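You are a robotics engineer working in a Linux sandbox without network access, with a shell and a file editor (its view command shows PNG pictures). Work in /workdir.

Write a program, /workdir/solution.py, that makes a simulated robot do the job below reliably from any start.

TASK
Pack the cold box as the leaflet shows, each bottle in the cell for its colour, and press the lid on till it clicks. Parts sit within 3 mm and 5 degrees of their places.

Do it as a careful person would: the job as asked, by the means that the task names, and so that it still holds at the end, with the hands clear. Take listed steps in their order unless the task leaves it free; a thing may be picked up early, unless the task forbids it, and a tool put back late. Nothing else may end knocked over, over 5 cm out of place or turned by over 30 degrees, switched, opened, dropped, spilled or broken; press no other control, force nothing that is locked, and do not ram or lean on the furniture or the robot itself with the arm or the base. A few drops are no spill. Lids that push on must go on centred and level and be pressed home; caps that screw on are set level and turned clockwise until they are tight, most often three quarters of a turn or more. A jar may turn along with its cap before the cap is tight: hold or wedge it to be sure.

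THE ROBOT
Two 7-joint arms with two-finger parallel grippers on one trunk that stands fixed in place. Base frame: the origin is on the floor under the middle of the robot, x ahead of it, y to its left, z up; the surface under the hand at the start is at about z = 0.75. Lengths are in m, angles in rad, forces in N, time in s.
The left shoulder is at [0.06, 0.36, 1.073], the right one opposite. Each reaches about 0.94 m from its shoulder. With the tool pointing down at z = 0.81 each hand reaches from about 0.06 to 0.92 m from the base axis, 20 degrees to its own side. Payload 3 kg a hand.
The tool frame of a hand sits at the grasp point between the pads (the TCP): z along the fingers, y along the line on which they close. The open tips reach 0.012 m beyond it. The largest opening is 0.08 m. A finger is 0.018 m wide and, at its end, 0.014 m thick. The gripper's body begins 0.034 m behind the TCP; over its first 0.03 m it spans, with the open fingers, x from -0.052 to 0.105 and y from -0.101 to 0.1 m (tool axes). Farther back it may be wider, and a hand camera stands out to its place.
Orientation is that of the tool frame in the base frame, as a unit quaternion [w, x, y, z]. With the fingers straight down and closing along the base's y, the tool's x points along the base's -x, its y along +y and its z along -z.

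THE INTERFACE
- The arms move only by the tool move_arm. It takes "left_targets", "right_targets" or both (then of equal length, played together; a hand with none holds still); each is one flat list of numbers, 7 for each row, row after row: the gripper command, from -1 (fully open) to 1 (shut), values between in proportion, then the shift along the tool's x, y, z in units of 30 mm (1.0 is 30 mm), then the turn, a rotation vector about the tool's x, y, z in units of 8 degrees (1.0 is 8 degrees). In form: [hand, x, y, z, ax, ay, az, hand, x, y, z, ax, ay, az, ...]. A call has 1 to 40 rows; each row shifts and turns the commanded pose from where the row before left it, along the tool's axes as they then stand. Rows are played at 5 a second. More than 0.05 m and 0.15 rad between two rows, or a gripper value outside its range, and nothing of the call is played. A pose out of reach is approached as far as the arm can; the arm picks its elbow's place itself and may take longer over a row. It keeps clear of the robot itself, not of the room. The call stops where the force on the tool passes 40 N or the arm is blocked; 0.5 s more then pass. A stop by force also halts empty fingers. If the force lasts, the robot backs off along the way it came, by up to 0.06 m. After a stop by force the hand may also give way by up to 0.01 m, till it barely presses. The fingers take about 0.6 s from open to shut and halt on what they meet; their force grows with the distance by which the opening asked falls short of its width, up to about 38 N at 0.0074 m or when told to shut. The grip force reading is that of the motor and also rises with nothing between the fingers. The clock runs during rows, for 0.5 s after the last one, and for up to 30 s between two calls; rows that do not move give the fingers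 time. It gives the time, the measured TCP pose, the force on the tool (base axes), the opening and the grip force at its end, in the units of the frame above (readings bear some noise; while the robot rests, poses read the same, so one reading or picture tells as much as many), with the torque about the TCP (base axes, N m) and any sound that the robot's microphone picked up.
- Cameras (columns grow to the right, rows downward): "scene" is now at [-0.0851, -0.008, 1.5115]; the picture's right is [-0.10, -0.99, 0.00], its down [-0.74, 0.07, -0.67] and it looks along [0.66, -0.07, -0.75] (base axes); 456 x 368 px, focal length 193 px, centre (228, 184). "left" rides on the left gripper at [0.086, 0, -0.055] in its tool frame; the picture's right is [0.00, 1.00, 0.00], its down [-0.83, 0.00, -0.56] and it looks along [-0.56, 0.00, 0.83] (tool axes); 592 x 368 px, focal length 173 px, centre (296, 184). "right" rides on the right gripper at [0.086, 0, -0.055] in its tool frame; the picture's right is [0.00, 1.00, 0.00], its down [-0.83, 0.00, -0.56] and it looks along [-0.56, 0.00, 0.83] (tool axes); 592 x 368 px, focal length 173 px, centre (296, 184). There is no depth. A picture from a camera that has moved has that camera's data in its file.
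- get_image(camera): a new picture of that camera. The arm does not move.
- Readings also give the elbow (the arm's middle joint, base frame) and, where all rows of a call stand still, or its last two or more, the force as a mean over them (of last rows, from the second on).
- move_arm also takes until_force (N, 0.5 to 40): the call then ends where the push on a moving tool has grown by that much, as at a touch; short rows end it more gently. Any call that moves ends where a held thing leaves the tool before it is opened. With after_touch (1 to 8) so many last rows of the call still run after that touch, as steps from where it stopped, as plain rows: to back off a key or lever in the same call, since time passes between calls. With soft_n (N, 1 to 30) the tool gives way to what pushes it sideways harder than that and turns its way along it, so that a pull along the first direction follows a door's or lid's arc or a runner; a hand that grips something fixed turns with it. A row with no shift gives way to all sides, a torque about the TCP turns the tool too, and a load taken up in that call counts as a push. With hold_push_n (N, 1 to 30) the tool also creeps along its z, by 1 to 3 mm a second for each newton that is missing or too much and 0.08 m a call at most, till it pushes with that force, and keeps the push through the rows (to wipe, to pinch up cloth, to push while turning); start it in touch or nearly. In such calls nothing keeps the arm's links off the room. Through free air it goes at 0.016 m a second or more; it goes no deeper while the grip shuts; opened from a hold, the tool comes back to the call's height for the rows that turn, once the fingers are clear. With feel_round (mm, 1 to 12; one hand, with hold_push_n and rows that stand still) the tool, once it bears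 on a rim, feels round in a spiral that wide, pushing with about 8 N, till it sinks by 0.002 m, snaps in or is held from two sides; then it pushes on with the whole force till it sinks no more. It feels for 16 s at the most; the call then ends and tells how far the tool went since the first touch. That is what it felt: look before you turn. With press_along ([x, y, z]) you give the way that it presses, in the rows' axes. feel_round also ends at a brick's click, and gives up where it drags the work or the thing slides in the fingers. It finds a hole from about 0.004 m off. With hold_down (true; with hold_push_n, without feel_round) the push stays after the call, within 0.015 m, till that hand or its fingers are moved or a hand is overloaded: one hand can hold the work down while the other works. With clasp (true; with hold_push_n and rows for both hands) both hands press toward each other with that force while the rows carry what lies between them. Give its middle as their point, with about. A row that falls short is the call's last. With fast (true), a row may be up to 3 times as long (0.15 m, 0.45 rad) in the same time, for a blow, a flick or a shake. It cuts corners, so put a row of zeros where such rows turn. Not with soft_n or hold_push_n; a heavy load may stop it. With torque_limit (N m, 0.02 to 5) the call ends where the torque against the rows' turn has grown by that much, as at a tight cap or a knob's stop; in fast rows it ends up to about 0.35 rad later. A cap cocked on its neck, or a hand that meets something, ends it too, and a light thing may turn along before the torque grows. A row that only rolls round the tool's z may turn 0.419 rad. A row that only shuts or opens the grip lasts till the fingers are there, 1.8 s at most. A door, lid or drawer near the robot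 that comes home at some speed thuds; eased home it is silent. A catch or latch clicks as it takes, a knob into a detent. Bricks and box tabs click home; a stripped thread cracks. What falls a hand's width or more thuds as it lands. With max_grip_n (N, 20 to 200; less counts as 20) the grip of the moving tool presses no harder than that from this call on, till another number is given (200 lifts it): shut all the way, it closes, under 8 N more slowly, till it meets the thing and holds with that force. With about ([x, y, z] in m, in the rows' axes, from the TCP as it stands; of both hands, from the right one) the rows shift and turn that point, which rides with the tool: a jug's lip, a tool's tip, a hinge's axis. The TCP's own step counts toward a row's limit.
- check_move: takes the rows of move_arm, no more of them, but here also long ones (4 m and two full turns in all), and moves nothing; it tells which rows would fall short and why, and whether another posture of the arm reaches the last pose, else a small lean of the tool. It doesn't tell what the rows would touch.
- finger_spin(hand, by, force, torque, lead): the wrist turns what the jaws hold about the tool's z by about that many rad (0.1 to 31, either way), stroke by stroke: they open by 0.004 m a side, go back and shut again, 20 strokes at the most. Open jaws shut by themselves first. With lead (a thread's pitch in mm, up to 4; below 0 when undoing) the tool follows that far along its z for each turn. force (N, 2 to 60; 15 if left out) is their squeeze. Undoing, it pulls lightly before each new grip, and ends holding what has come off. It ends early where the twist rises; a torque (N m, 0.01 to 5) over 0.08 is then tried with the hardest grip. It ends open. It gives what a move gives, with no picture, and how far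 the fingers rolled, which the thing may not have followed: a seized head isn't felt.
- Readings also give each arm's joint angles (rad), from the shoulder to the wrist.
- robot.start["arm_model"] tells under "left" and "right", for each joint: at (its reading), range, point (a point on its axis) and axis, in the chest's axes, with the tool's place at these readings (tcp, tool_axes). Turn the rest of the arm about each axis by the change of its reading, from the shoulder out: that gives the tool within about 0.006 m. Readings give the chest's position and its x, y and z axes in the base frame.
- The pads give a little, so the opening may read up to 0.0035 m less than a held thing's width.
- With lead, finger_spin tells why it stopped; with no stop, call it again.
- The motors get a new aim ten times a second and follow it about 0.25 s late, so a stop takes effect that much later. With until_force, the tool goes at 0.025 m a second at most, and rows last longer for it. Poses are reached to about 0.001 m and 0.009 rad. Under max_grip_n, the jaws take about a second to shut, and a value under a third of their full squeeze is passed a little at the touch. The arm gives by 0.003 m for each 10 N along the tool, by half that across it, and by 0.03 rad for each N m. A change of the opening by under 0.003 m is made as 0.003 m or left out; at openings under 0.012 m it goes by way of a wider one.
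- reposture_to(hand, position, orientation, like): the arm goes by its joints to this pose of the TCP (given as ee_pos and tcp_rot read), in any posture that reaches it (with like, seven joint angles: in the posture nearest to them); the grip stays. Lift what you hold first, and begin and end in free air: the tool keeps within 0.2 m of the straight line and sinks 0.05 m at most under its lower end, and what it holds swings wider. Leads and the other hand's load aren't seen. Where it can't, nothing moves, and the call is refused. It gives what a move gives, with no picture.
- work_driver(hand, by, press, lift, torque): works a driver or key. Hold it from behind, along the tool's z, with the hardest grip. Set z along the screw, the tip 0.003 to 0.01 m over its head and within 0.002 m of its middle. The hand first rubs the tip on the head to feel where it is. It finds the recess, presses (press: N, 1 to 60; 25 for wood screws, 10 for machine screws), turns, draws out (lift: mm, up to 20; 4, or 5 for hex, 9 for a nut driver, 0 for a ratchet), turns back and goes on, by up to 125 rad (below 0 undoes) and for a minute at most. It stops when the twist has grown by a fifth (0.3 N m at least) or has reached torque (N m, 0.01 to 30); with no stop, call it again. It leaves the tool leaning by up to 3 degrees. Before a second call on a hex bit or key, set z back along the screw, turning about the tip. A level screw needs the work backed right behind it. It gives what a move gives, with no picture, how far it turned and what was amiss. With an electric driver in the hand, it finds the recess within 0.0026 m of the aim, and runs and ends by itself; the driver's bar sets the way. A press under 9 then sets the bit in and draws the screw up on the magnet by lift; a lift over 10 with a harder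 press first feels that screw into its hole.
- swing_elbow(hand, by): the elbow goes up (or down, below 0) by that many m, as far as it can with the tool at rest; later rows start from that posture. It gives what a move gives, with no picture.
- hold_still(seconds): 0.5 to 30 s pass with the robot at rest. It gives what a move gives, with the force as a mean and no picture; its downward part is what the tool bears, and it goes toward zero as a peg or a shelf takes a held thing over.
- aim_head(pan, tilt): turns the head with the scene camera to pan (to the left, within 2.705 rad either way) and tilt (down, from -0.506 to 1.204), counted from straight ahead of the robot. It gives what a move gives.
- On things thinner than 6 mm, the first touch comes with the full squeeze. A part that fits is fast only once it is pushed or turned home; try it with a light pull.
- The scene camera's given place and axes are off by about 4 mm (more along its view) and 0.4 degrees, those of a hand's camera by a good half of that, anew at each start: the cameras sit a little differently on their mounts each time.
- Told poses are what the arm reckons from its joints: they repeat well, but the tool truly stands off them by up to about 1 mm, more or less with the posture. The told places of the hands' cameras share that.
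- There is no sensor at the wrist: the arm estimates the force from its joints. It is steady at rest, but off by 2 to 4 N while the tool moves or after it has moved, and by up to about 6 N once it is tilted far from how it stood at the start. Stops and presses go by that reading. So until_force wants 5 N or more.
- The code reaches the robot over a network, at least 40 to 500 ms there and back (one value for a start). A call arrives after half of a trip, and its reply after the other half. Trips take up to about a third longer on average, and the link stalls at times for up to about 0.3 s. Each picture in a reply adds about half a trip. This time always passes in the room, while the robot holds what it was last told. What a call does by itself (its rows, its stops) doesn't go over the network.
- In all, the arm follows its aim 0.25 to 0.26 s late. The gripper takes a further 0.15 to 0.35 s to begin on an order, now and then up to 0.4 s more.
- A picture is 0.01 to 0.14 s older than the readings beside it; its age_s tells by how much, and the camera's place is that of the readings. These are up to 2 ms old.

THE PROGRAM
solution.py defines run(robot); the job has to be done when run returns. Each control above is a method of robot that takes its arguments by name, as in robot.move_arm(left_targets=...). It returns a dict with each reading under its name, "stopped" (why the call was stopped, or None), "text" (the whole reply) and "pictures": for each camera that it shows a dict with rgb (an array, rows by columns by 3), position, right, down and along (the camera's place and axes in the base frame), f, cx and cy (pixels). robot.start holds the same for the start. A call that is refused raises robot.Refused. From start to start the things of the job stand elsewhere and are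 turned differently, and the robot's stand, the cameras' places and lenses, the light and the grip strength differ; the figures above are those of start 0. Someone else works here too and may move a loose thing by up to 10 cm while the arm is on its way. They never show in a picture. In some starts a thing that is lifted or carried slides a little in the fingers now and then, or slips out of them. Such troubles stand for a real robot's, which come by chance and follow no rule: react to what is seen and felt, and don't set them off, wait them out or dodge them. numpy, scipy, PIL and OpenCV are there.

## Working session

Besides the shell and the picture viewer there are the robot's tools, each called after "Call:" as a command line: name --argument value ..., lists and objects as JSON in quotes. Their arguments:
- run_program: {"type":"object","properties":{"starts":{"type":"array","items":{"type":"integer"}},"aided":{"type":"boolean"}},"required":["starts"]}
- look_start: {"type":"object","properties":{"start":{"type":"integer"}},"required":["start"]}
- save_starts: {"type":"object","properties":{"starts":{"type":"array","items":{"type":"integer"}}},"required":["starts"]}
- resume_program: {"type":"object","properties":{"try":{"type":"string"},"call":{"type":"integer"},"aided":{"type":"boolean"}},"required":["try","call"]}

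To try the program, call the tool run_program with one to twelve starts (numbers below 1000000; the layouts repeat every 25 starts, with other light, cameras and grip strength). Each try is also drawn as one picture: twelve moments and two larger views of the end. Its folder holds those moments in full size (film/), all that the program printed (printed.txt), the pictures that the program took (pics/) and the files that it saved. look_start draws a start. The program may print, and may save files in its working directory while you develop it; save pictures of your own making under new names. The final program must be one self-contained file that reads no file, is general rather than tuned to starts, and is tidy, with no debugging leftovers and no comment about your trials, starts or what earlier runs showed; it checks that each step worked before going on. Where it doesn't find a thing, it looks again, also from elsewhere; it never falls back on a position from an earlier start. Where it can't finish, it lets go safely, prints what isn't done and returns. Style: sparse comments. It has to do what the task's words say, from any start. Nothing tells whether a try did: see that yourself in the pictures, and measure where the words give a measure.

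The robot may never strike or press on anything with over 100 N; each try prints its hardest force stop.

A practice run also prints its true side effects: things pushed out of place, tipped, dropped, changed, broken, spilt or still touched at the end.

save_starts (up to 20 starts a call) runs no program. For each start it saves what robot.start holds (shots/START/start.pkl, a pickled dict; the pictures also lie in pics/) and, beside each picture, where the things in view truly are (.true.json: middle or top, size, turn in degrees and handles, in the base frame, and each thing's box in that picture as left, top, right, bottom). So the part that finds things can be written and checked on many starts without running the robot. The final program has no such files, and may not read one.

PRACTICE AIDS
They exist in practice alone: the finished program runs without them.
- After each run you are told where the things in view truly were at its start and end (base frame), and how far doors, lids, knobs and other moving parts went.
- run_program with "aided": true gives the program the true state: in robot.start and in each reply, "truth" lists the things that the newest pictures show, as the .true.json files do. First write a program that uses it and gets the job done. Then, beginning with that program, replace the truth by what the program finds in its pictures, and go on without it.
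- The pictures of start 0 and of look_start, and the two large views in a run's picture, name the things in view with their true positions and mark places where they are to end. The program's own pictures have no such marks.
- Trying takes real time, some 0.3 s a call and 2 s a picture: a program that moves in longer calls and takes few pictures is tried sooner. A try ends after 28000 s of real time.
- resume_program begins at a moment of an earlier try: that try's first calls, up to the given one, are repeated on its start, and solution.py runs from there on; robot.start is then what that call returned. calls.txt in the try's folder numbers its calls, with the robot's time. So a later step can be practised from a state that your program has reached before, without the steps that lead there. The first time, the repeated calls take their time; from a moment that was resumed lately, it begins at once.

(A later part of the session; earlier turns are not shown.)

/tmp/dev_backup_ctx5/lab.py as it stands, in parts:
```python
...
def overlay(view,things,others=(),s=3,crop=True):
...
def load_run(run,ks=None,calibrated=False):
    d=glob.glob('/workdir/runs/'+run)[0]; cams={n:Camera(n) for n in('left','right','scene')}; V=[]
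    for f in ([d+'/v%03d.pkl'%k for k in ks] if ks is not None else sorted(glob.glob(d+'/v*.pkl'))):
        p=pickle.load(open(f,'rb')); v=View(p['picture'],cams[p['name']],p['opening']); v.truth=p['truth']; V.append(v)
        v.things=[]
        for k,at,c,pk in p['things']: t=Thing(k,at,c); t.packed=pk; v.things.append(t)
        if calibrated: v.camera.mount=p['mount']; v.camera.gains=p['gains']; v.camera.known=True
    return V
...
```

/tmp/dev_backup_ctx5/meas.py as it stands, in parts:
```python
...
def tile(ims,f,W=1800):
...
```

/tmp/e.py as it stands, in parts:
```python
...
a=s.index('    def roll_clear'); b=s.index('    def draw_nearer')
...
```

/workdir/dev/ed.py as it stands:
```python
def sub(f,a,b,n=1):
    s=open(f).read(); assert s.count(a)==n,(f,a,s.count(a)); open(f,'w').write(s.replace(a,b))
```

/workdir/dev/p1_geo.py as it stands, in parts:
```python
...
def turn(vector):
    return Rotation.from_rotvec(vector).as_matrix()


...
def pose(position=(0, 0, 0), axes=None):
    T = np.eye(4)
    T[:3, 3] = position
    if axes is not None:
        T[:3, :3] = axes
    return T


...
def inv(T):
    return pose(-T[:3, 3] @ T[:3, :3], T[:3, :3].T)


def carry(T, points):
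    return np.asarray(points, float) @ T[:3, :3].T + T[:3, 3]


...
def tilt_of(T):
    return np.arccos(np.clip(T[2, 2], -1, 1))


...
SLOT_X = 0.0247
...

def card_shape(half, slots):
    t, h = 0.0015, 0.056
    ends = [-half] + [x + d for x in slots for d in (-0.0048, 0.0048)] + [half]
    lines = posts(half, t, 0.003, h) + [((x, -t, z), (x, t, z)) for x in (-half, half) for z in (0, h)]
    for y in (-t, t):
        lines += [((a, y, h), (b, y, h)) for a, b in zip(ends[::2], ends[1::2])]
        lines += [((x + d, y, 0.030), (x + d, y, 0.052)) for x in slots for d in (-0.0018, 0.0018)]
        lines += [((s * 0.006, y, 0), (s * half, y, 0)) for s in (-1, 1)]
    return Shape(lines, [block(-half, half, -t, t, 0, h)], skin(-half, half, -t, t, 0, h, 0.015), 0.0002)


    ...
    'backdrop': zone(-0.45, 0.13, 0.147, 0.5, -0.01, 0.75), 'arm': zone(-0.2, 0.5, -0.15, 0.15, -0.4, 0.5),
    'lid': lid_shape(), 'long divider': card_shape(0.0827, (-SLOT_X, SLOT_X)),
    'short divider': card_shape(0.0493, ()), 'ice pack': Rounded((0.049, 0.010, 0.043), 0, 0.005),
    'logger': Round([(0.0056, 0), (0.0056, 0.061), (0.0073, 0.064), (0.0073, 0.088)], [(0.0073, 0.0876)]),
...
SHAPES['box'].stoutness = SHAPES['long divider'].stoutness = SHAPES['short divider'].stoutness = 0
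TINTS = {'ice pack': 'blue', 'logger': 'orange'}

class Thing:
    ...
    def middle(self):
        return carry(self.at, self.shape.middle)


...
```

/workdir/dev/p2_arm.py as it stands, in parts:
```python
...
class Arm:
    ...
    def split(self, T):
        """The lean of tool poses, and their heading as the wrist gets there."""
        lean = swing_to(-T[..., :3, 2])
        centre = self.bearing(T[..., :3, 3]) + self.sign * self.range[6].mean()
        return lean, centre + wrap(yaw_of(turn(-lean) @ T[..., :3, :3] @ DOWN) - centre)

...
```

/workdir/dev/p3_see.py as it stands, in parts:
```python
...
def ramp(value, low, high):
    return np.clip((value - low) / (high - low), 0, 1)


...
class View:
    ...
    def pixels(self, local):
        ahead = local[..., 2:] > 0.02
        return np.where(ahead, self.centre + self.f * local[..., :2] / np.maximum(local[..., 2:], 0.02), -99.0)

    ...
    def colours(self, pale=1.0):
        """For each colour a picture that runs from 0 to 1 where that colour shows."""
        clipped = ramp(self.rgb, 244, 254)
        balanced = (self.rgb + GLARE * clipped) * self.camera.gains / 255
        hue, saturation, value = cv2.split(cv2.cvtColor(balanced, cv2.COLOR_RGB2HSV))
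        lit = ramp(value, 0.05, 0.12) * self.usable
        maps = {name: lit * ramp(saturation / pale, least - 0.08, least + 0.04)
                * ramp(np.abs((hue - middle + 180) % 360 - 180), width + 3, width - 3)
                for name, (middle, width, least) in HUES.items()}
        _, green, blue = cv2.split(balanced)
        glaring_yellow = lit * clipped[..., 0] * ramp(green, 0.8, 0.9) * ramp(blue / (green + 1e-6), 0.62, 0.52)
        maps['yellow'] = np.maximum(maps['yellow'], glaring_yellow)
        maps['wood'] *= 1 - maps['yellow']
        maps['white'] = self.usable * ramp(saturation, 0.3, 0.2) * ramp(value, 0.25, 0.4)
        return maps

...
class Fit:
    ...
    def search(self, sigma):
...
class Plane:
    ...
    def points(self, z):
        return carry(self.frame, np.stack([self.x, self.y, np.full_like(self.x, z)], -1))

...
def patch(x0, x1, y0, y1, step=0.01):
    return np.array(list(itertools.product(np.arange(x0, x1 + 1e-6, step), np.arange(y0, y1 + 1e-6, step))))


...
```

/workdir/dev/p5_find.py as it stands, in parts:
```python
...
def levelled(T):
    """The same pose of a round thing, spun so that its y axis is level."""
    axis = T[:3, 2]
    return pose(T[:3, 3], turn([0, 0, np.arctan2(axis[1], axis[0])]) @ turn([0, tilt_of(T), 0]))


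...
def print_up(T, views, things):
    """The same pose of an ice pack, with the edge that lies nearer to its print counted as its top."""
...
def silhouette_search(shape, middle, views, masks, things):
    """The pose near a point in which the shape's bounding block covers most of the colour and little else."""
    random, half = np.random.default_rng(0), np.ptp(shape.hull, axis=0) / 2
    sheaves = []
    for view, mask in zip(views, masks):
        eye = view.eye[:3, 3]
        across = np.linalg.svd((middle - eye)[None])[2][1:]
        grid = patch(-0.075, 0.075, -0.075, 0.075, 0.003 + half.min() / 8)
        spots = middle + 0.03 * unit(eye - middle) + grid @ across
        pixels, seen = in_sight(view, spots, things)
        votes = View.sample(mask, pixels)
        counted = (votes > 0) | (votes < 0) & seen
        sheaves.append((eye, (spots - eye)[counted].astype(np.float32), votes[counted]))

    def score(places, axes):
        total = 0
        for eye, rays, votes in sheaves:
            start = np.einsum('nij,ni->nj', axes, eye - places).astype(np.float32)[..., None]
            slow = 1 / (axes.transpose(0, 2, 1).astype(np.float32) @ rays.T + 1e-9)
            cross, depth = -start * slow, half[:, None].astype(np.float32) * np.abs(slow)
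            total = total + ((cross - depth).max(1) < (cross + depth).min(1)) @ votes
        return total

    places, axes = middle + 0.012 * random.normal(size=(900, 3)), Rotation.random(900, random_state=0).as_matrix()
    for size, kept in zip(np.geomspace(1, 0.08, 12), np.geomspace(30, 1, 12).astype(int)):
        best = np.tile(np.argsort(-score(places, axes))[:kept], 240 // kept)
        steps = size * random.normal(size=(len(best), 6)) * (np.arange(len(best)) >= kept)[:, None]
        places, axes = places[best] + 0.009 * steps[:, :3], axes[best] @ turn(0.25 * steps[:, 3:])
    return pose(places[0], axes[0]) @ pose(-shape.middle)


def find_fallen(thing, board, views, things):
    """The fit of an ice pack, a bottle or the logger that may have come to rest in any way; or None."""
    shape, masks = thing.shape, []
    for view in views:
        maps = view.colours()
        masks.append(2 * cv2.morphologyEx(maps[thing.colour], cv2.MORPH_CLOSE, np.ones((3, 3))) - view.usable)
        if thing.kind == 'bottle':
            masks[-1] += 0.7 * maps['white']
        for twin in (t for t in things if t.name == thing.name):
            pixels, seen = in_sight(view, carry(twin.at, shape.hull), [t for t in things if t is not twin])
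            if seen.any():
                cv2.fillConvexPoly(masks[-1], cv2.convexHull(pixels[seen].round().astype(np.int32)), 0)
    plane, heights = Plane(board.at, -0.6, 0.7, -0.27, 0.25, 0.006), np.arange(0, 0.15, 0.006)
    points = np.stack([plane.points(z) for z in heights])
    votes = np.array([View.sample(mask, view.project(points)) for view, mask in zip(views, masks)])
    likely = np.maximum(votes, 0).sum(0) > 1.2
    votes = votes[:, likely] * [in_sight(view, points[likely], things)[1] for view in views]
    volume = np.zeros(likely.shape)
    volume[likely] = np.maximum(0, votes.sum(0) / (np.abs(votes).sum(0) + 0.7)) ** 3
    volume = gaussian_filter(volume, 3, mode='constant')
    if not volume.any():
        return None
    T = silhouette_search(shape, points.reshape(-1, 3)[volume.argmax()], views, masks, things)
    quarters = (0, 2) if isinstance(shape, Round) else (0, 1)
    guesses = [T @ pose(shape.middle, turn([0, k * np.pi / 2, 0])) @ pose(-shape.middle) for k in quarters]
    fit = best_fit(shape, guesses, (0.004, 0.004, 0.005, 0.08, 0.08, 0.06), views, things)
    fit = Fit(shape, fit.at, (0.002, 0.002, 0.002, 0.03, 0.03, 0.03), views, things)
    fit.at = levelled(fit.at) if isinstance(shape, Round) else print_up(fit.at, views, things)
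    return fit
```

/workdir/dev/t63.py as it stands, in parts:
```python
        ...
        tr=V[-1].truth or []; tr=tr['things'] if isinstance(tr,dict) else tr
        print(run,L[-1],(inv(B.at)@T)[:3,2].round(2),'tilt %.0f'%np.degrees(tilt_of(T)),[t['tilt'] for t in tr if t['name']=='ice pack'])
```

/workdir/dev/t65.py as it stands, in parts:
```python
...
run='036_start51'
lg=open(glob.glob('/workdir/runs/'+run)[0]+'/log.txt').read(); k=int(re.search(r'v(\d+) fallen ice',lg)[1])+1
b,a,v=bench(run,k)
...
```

View /workdir/v/a.png

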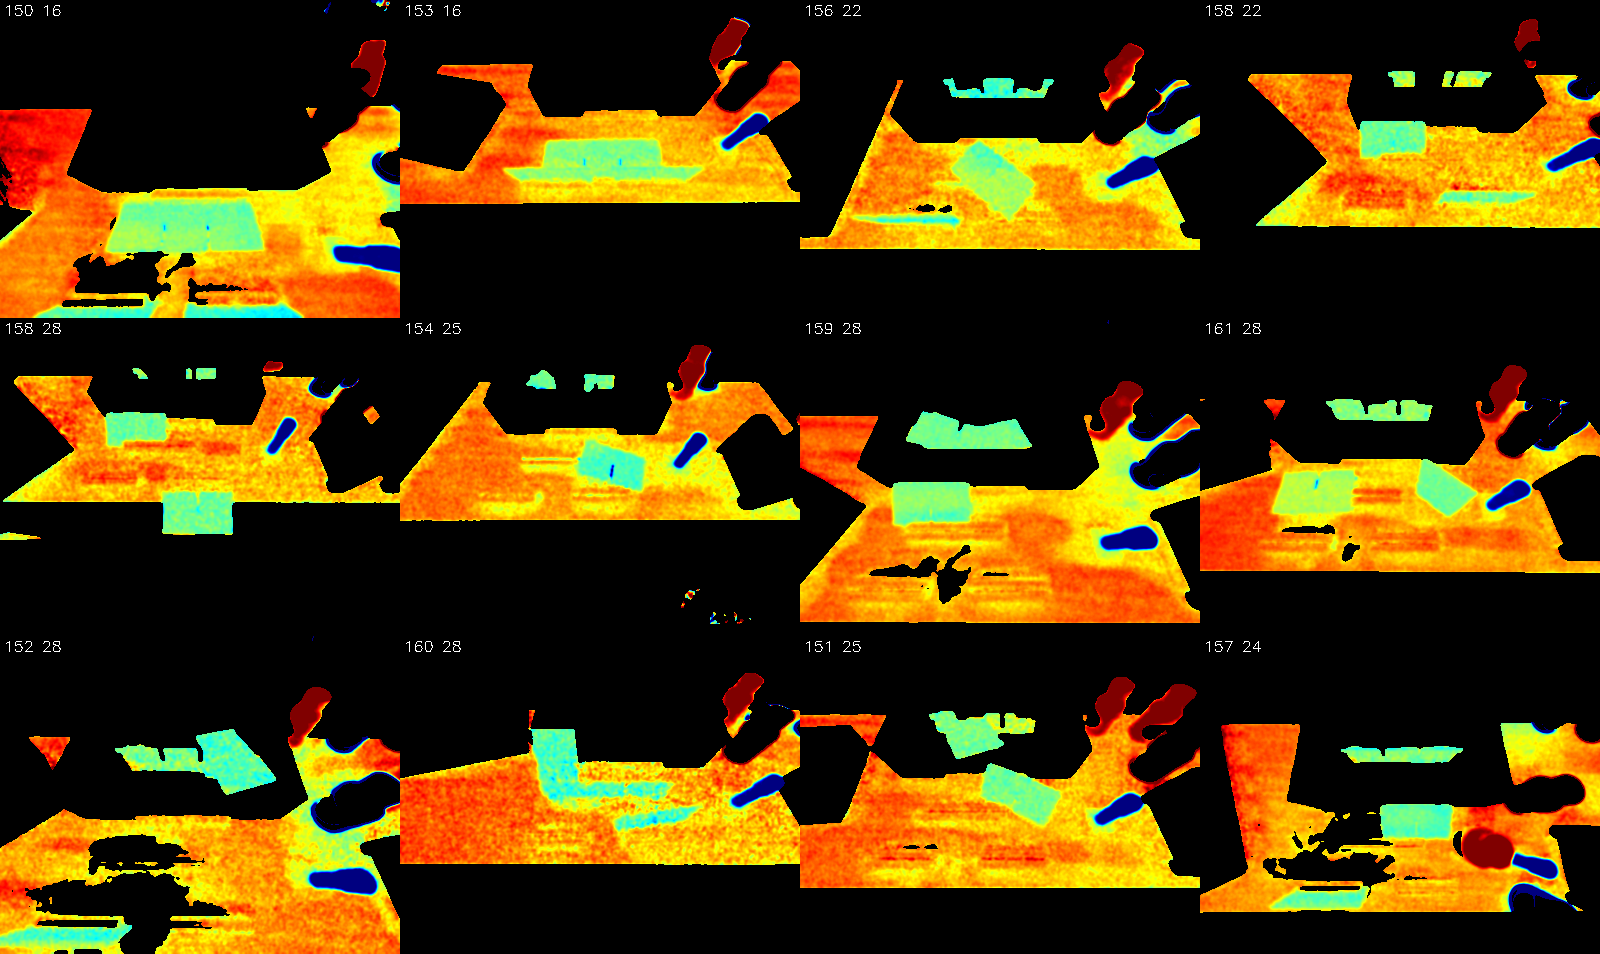

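```bash
cd /workdir/dev; cat ed.py; grep -n "TINTS\|EDGES\|UPENDED\|half_across\|\.colour\b" p*.py | cut -c1-170; python - <<'E'
from ed import sub
sub('p1_geo.py',"""def card_shape(half, slots):
    t, h = 0.0015, 0.056
""","""def card_shape(half, slots, notches):
    \"\"\"A divider, with slots in its top edge or notches in its foot.\"\"\"
    t, h = 0.0015, 0.056
""",1)
sub('p1_geo.py',"""        lines += [((s * 0.006, y, 0), (s * half, y, 0)) for s in (-1, 1)]
""","""        lines += [((x + d, y, 0.005), (x + d, y, 0.026)) for x in notches for d in (-0.0018, 0.0018)]
        lines += [((s * 0.006, y, 0), (s * half, y, 0)) for s in (-1, 1)]
""",1)
sub('p1_geo.py',"card_shape(0.0827, (-SLOT_X, SLOT_X))","card_shape(0.0827, (-SLOT_X, SLOT_X), ())",1)
sub('p1_geo.py',"card_shape(0.0493, ())","card_shape(0.0493, (), (0,))",1)
sub('p1_geo.py',"TINTS = {'ice pack': 'blue', 'logger': 'orange'}","TINTS = {'long divider': 'brown', 'short divider': 'brown', 'ice pack': 'blue', 'logger': 'orange'}",1)
sub('p3_see.py',"""        maps['white'] =""","""        wood = hue[maps['wood'] > 0.9]
        redder = (np.median(wood) if len(wood) else 0) - cv2.medianBlur(hue, 5)
        maps['brown'] = maps['wood'] * ramp(np.abs(redder - 6), 3.8, 2.8)
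        maps['white'] =""",1)
sub('p5_find.py',"""        grid = patch(-0.075, 0.075, -0.075, 0.075, 0.003 + half.min() / 8)
""","""        grid = patch(-1, 1, -1, 1, 0.04 + 1.7 * half.min()) * max(0.075, shape.radius + 0.015)
""",1)
sub('p5_find.py','''"""The fit of an ice pack, a bottle or the logger that may have come to rest in any way; or None."""''','''"""The fit of a coloured part that may have come to rest in any way; or None."""''',1)
sub('p5_find.py',"if t.name == thing.name):","if t.colour == thing.colour):",1)
sub('p5_find.py',"quarters = (0, 2) if isinstance(shape, Round) else (0, 1)","quarters = (0, 1) if thing.kind == 'ice pack' else (0, 2)",1)
sub('p5_find.py',"""    fit.at = levelled(fit.at) if isinstance(shape, Round) else print_up(fit.at, views, things)
""","""    if thing.kind == 'ice pack':
        fit.at = print_up(fit.at, views, things)
    elif isinstance(shape, Round):
        fit.at = levelled(fit.at)
""",1)
E
cat > t80.py <<'E'
from lab import *
import lab,re
lab.VERB=False
ims=[];out={}
for d in sorted(glob.glob('/workdir/runs/071_*')):
    run=d.split('/')[-1]; known=[]
    for l in open(d+'/log.txt'):
        m=re.search(r'DROPPED (.*) views (\d+) (\d+)',l)
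        if not m: continue
        V=load_run(run,range(int(m[2]),int(m[3])),True); things=V[-1].things+known
        board=[t for t in things if t.kind=='board'][0]; th=Thing(m[1],None); t0=time.time()
        fit=find_fallen(th,board,V,things)
        if fit is None: print(run,m[2],'none'); continue
        th.at=fit.at; c=[x['centre'] for v in V for x in v.truth if x['name']==m[1]]
        e=min(np.linalg.norm(np.array(c)-th.middle(),axis=1))*1e3
        L=inv(board.at)@fit.at
        print(run[-3:],m[2],m[1],'err %.1f match %.2f n %d'%(e,fit.match,fit.count),(carry(L,th.shape.middle)*1e3).round(),'z',L[:3,2].round(2),'tilt %.0f'%np.degrees(tilt_of(L)),'%.1fs'%(time.time()-t0),flush=True)
        out[run,int(m[3])-1]=(m[1],fit.at,[(t.kind,t.at) for t in known]); known.append(th)
        im=overlay(V[1],[th],things,s=4); s=min(250/im.shape[1],180/im.shape[0]); im=cv2.resize(im,None,fx=s,fy=s,interpolation=cv2.INTER_AREA)
        P=np.zeros((181,251,3),np.uint8); P[:im.shape[0],:im.shape[1]]=im; cv2.putText(P,run[-3:]+' '+m[2],(2,12),0,.45,(255,255,255),1); ims.append(P)
while len(ims)%7: ims.append(ims[0]*0)
cv2.imwrite('/workdir/v/a.png',np.vstack([np.hstack(ims[i:i+7]) for i in range(0,len(ims),7)]))
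pickle.dump(out,open('/workdir/v/cards.pkl','wb'))
E
python t80.py
```

```text
def sub(f,a,b,n=1):
    s=open(f).read(); assert s.count(a)==n,(f,a,s.count(a)); open(f,'w').write(s.replace(a,b))
p1_geo.py:308:TINTS = {'ice pack': 'blue', 'logger': 'orange'}
p1_geo.py:313:        self.kind, self.at, self.colour = kind, at, TINTS.get(kind, colour)
p4_move.py:208:EDGES = [pose(SHAPES['ice pack'].middle, turn([0, k * np.pi / 2, 0]) @ turn([0, 0, m * np.pi]))
p4_move.py:210:UPENDED = EDGES[4] @ inv(EDGES[0])
p4_move.py:213:def half_across(edge):
p4_move.py:226:        reach, pinch = half_across(edge) - 0.005, (0.015 + depth * np.sin(attack)) / np.cos(attack) + 0.005
p4_move.py:250:    tops = [top for top in EDGES if top[2, 2] > -0.5]
p4_move.py:251:    places = np.array([T @ pose(half_across(top) * UP) @ inv(top) for T in holders for top in tops]).reshape(-1, 4, 4)
p4_move.py:253:    edges = [edge for edge in EDGES if (pack.at @ edge)[2, 1] > -0.3 and (pack.at @ edge)[2, 2] > -0.5]
p5_find.py:18:    return View.sample(view.colours(pale=0.88)[thing.colour], pixels)[seen].mean() if seen.any() else 1.0
p5_find.py:161:        (upper, seen), (lower, also_seen) = (in_sight(view, carry(P, PRINT), things) for P in (T, T @ UPENDED))
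p5_find.py:164:    return T if lead + T[2, 2] > 0 else T @ UPENDED
p5_find.py:296:        masks.append(2 * cv2.morphologyEx(maps[thing.colour], cv2.MORPH_CLOSE, np.ones((3, 3))) - view.usable)
p6_bench.py:191:                missing.remove(bottle.colour)
p8_job.py:234:        if name in TINTS or 'bottle' in name:
p8_job.py:237:            for kind in TINTS:
150 15 long divider err 2.6 match 0.85 n 599 [ -16. -107.   16.] z [ 0.01 -0.92  0.4 ] tilt 67 0.9s
150 21 short divider err 6.1 match 0.59 n 241 [ -88. -142.   12.] z [0.05 1.   0.07] tilt 86 0.8s
150 27 short divider err 1.3 match 0.83 n 359 [  46. -121.   24.] z [ 0.62 -0.72  0.31] tilt 72 0.7s
151 18 short divider err 1.8 match 0.86 n 555 [-22. -41.  84.] z [ 0.89  0.44 -0.1 ] tilt 95 0.7s
151 24 short divider err 0.7 match 0.82 n 394 [  43. -103.   25.] z [0.25 0.49 0.84] tilt 33 0.7s
152 21 short divider err 2.7 match 0.74 n 365 [ -96. -179.   30.] z [-0.11 -0.01  0.99] tilt 6 0.8s
152 27 short divider err 1.6 match 0.86 n 501 [ 58. -17.  79.] z [ 0.95  0.3  -0.06] tilt 94 0.7s
153 15 long divider err 1.7 match 0.92 n 347 [ -30. -149.   19.] z [ 0.   -1.    0.01] tilt 90 0.7s
153 21 short divider err 58.5 match 0.80 n 111 [ -59. -134.   17.] z [0.14 0.99 0.08] tilt 85 0.6s
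153 27 short divider err 27.8 match 0.42 n 309 [  31. -115.   30.] z [ 1.   -0.07 -0.05] tilt 93 0.7s
154 18 short divider err 1.3 match 0.86 n 457 [-24. -22.  80.] z [ 0.2   0.95 -0.22] tilt 103 0.6s
154 24 short divider err 0.9 match 0.96 n 404 [  52. -132.   14.] z [ 0.22  0.97 -0.01] tilt 91 0.8s
155 15 long divider err 10.5 match 0.65 n 445 [ -28. -149.    7.] z [ 0.01 -0.92 -0.39] tilt 113 0.7s
155 21 short divider err 1.6 match 0.91 n 379 [ -95. -224.   -5.] z [ 0.01 -0.89 -0.46] tilt 117 0.8s
155 27 short divider err 0.7 match 0.92 n 372 [  38. -225.   -6.] z [ 0.01 -0.89 -0.46] tilt 118 0.6s
156 21 short divider err 28.5 match 0.59 n 213 [  -2. -114.   -3.] z [-0.35 -0.37 -0.86] tilt 149 0.6s
156 27 short divider err 0.5 match 0.88 n 372 [  -8. -128.   20.] z [-0.62 -0.78 -0.08] tilt 94 0.7s
157 21 short divider err 0.8 match 0.94 n 254 [ 22. -90.  18.] z [0.   0.85 0.53] tilt 58 0.6s
157 27 short divider err 0.3 match 0.92 n 344 [ -98. -179.   28.] z [-0.01  0.    1.  ] tilt 0 0.8s
158 21 short divider err 4.1 match 0.72 n 222 [-74. -87.  20.] z [-0.01  0.98  0.21] tilt 78 0.6s
158 27 short divider err 1.3 match 0.94 n 368 [  32. -223.   -4.] z [-0.   -0.88 -0.47] tilt 118 0.7s
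159 15 long divider err 1.6 match 0.90 n 490 [-12. -10.  44.] z [ 0.13  0.99 -0.04] tilt 92 0.7s
159 21 short divider err 1.4 match 0.85 n 253 [-66. -91.  18.] z [0.   0.85 0.53] tilt 58 0.6s
159 27 short divider err 1.5 match 0.88 n 240 [21. -0. 36.] z [-0.45  0.89  0.12] tilt 83 0.4s
160 15 long divider err 1.2 match 0.94 n 492 [ -31. -123.   29.] z [-0.01  0.06  1.  ] tilt 3 0.7s
160 21 short divider err 0.7 match 0.79 n 403 [  29. -161.   29.] z [ 0.   -0.01  1.  ] tilt 1 0.7s
160 27 short divider err 2.1 match 0.91 n 293 [-100.  -87.   45.] z [-1.    0.03 -0.02] tilt 91 0.6s
161 21 short divider err 1.6 match 0.97 n 442 [ -88. -117.   18.] z [ 0.05 -1.    0.02] tilt 89 0.8s
161 27 short divider err 130.7 match 0.68 n 20 [-48.   8.  25.] z [ 1.    0.02 -0.02] tilt 91 0.5s
```

View /workdir/v/a.png

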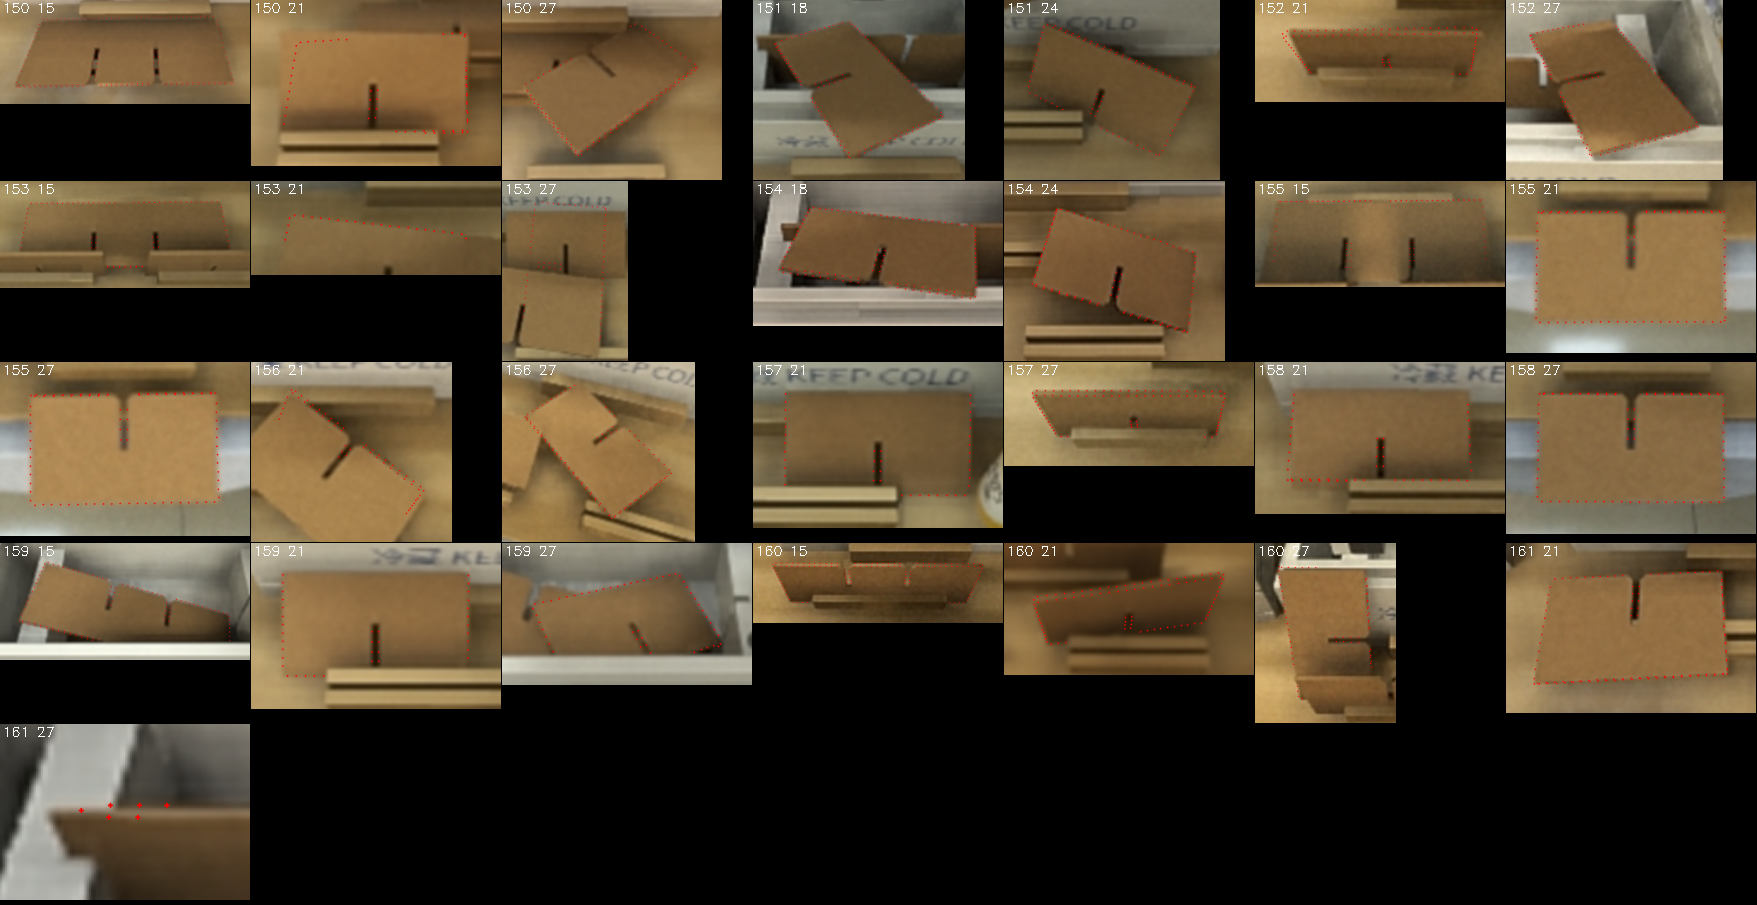

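```bash
cd /workdir/dev; python - <<'E'
from ed import sub
sub('p5_find.py','''    """The pose near a point in which the shape's bounding block covers most of the colour and little else."""
''','''    """Some poses near a point in which the shape's bounding block covers most of the colour and little else."""
''',1)
sub('p5_find.py',"""    places, axes = middle + 0.012 * random.normal(size=(900, 3)), Rotation.random(900, random_state=0).as_matrix()
    for size, kept in zip(np.geomspace(1, 0.08, 12), np.geomspace(30, 1, 12).astype(int)):
        best = np.tile(np.argsort(-score(places, axes))[:kept], 240 // kept)
        steps = size * random.normal(size=(len(best), 6)) * (np.arange(len(best)) >= kept)[:, None]
        places, axes = places[best] + 0.009 * steps[:, :3], axes[best] @ turn(0.25 * steps[:, 3:])
    return pose(places[0], axes[0]) @ pose(-shape.middle)
""","""    for seed in range(4):
        places = middle + 0.012 * random.normal(size=(900, 3))
        axes = Rotation.random(900, random_state=seed).as_matrix()
        for size, kept in zip(np.geomspace(1, 0.08, 12), np.geomspace(30, 1, 12).astype(int)):
            best = np.tile(np.argsort(-score(places, axes))[:kept], 240 // kept)
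            steps = size * random.normal(size=(len(best), 6)) * (np.arange(len(best)) >= kept)[:, None]
            places, axes = places[best] + 0.009 * steps[:, :3], axes[best] @ turn(0.25 * steps[:, 3:])
        yield pose(places[0], axes[0]) @ pose(-shape.middle)
""",1)
sub('p5_find.py',"""    T = silhouette_search(shape, points.reshape(-1, 3)[volume.argmax()], views, masks, things)
""","""    poses = silhouette_search(shape, points.reshape(-1, 3)[volume.argmax()], views, masks, things)
""",1)
sub('p5_find.py',"""    guesses = [T @ pose(shape.middle, turn([0, k * np.pi / 2, 0])) @ pose(-shape.middle) for k in quarters]
""","""    guesses = [T @ pose(shape.middle, turn([0, k * np.pi / 2, 0])) @ pose(-shape.middle)
               for T in poses for k in quarters]
""",1)
sub('p5_find.py',"""                cv2.fillConvexPoly(masks[-1], cv2.convexHull(pixels[seen].round().astype(np.int32)), 0)
""","""                hull = cv2.convexHull(pixels[seen].round().astype(np.int32))
                cv2.polylines(cv2.fillConvexPoly(masks[-1], hull, 0), [hull], True, 0, 5)
""",1)
E
python t80.py | awk '{print}' | cut -c1-120
```

```text
150 15 long divider err 2.6 match 0.86 n 599 [ -16. -107.   16.] z [ 0.01 -0.92  0.4 ] tilt 66 1.6s
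150 21 short divider err 1.8 match 0.94 n 339 [ -89. -146.   18.] z [0.02 0.83 0.56] tilt 56 2.2s
150 27 short divider err 1.2 match 0.83 n 355 [  46. -121.   24.] z [ 0.62 -0.72  0.31] tilt 72 1.8s
151 18 short divider err 1.8 match 0.85 n 540 [-22. -41.  84.] z [ 0.89  0.44 -0.09] tilt 95 1.8s
151 24 short divider err 0.7 match 0.81 n 394 [  43. -103.   25.] z [0.25 0.49 0.84] tilt 33 1.7s
152 21 short divider err 0.9 match 0.92 n 361 [ -94. -179.   29.] z [-0. -0.  1.] tilt 0 2.1s
152 27 short divider err 1.6 match 0.87 n 504 [ 58. -17.  79.] z [ 0.95  0.3  -0.06] tilt 94 1.7s
153 15 long divider err 1.7 match 0.93 n 342 [ -30. -149.   19.] z [ 0.   -1.    0.01] tilt 90 1.6s
153 21 short divider err 48.0 match 0.73 n 110 [   8. -142.   18.] z [ 0.14  0.99 -0.02] tilt 91 1.4s
153 27 short divider err 1.1 match 0.93 n 223 [ 31. -89.  18.] z [0.   0.86 0.52] tilt 59 1.8s
154 18 short divider err 1.3 match 0.86 n 457 [-24. -22.  80.] z [ 0.2   0.95 -0.22] tilt 103 1.8s
154 24 short divider err 0.9 match 0.96 n 404 [  52. -132.   14.] z [ 0.22  0.97 -0.01] tilt 91 1.9s
155 15 long divider err 6.9 match 0.63 n 317 [ -28. -152.   11.] z [ 0.02 -1.   -0.07] tilt 94 1.6s
155 21 short divider err 1.6 match 0.91 n 379 [ -95. -224.   -5.] z [ 0.01 -0.89 -0.46] tilt 118 1.9s
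155 27 short divider err 0.7 match 0.92 n 372 [  38. -225.   -6.] z [ 0.01 -0.89 -0.46] tilt 117 1.8s
156 21 short divider err 24.7 match 0.64 n 212 [  -4. -117.   -1.] z [-0.45 -0.47 -0.76] tilt 140 1.7s
156 27 short divider err 0.5 match 0.89 n 382 [  -8. -128.   20.] z [-0.62 -0.78 -0.08] tilt 95 1.8s
157 21 short divider err 0.9 match 0.95 n 256 [ 22. -90.  18.] z [0.   0.85 0.53] tilt 58 1.6s
157 27 short divider err 0.3 match 0.92 n 344 [ -98. -179.   28.] z [-0.01  0.    1.  ] tilt 0 1.8s
158 21 short divider err 1.2 match 0.89 n 250 [-74. -90.  18.] z [-0.    0.85  0.53] tilt 58 1.8s
158 27 short divider err 1.3 match 0.94 n 368 [  32. -223.   -4.] z [-0.   -0.88 -0.47] tilt 118 2.4s
159 15 long divider err 1.6 match 0.90 n 490 [-12. -10.  44.] z [ 0.13  0.99 -0.04] tilt 92 1.7s
159 21 short divider err 1.4 match 0.85 n 253 [-66. -91.  18.] z [0.   0.85 0.53] tilt 58 1.5s
159 27 short divider err 1.5 match 0.88 n 240 [21. -0. 36.] z [-0.45  0.89  0.12] tilt 83 1.2s
160 15 long divider err 1.2 match 0.94 n 492 [ -31. -123.   29.] z [-0.01  0.06  1.  ] tilt 3 1.8s
160 21 short divider err 0.7 match 0.79 n 403 [  29. -161.   29.] z [ 0.   -0.01  1.  ] tilt 1 1.8s
160 27 short divider err 2.1 match 0.92 n 291 [-100.  -87.   45.] z [-1.    0.03 -0.02] tilt 91 1.6s
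161 21 short divider err 1.6 match 0.97 n 442 [ -88. -117.   18.] z [ 0.05 -1.    0.02] tilt 89 2.1s
161 27 short divider err 1.2 match 0.95 n 446 [  73. -130.   50.] z [ 0.78 -0.62  0.  ] tilt 90 2.1s
```

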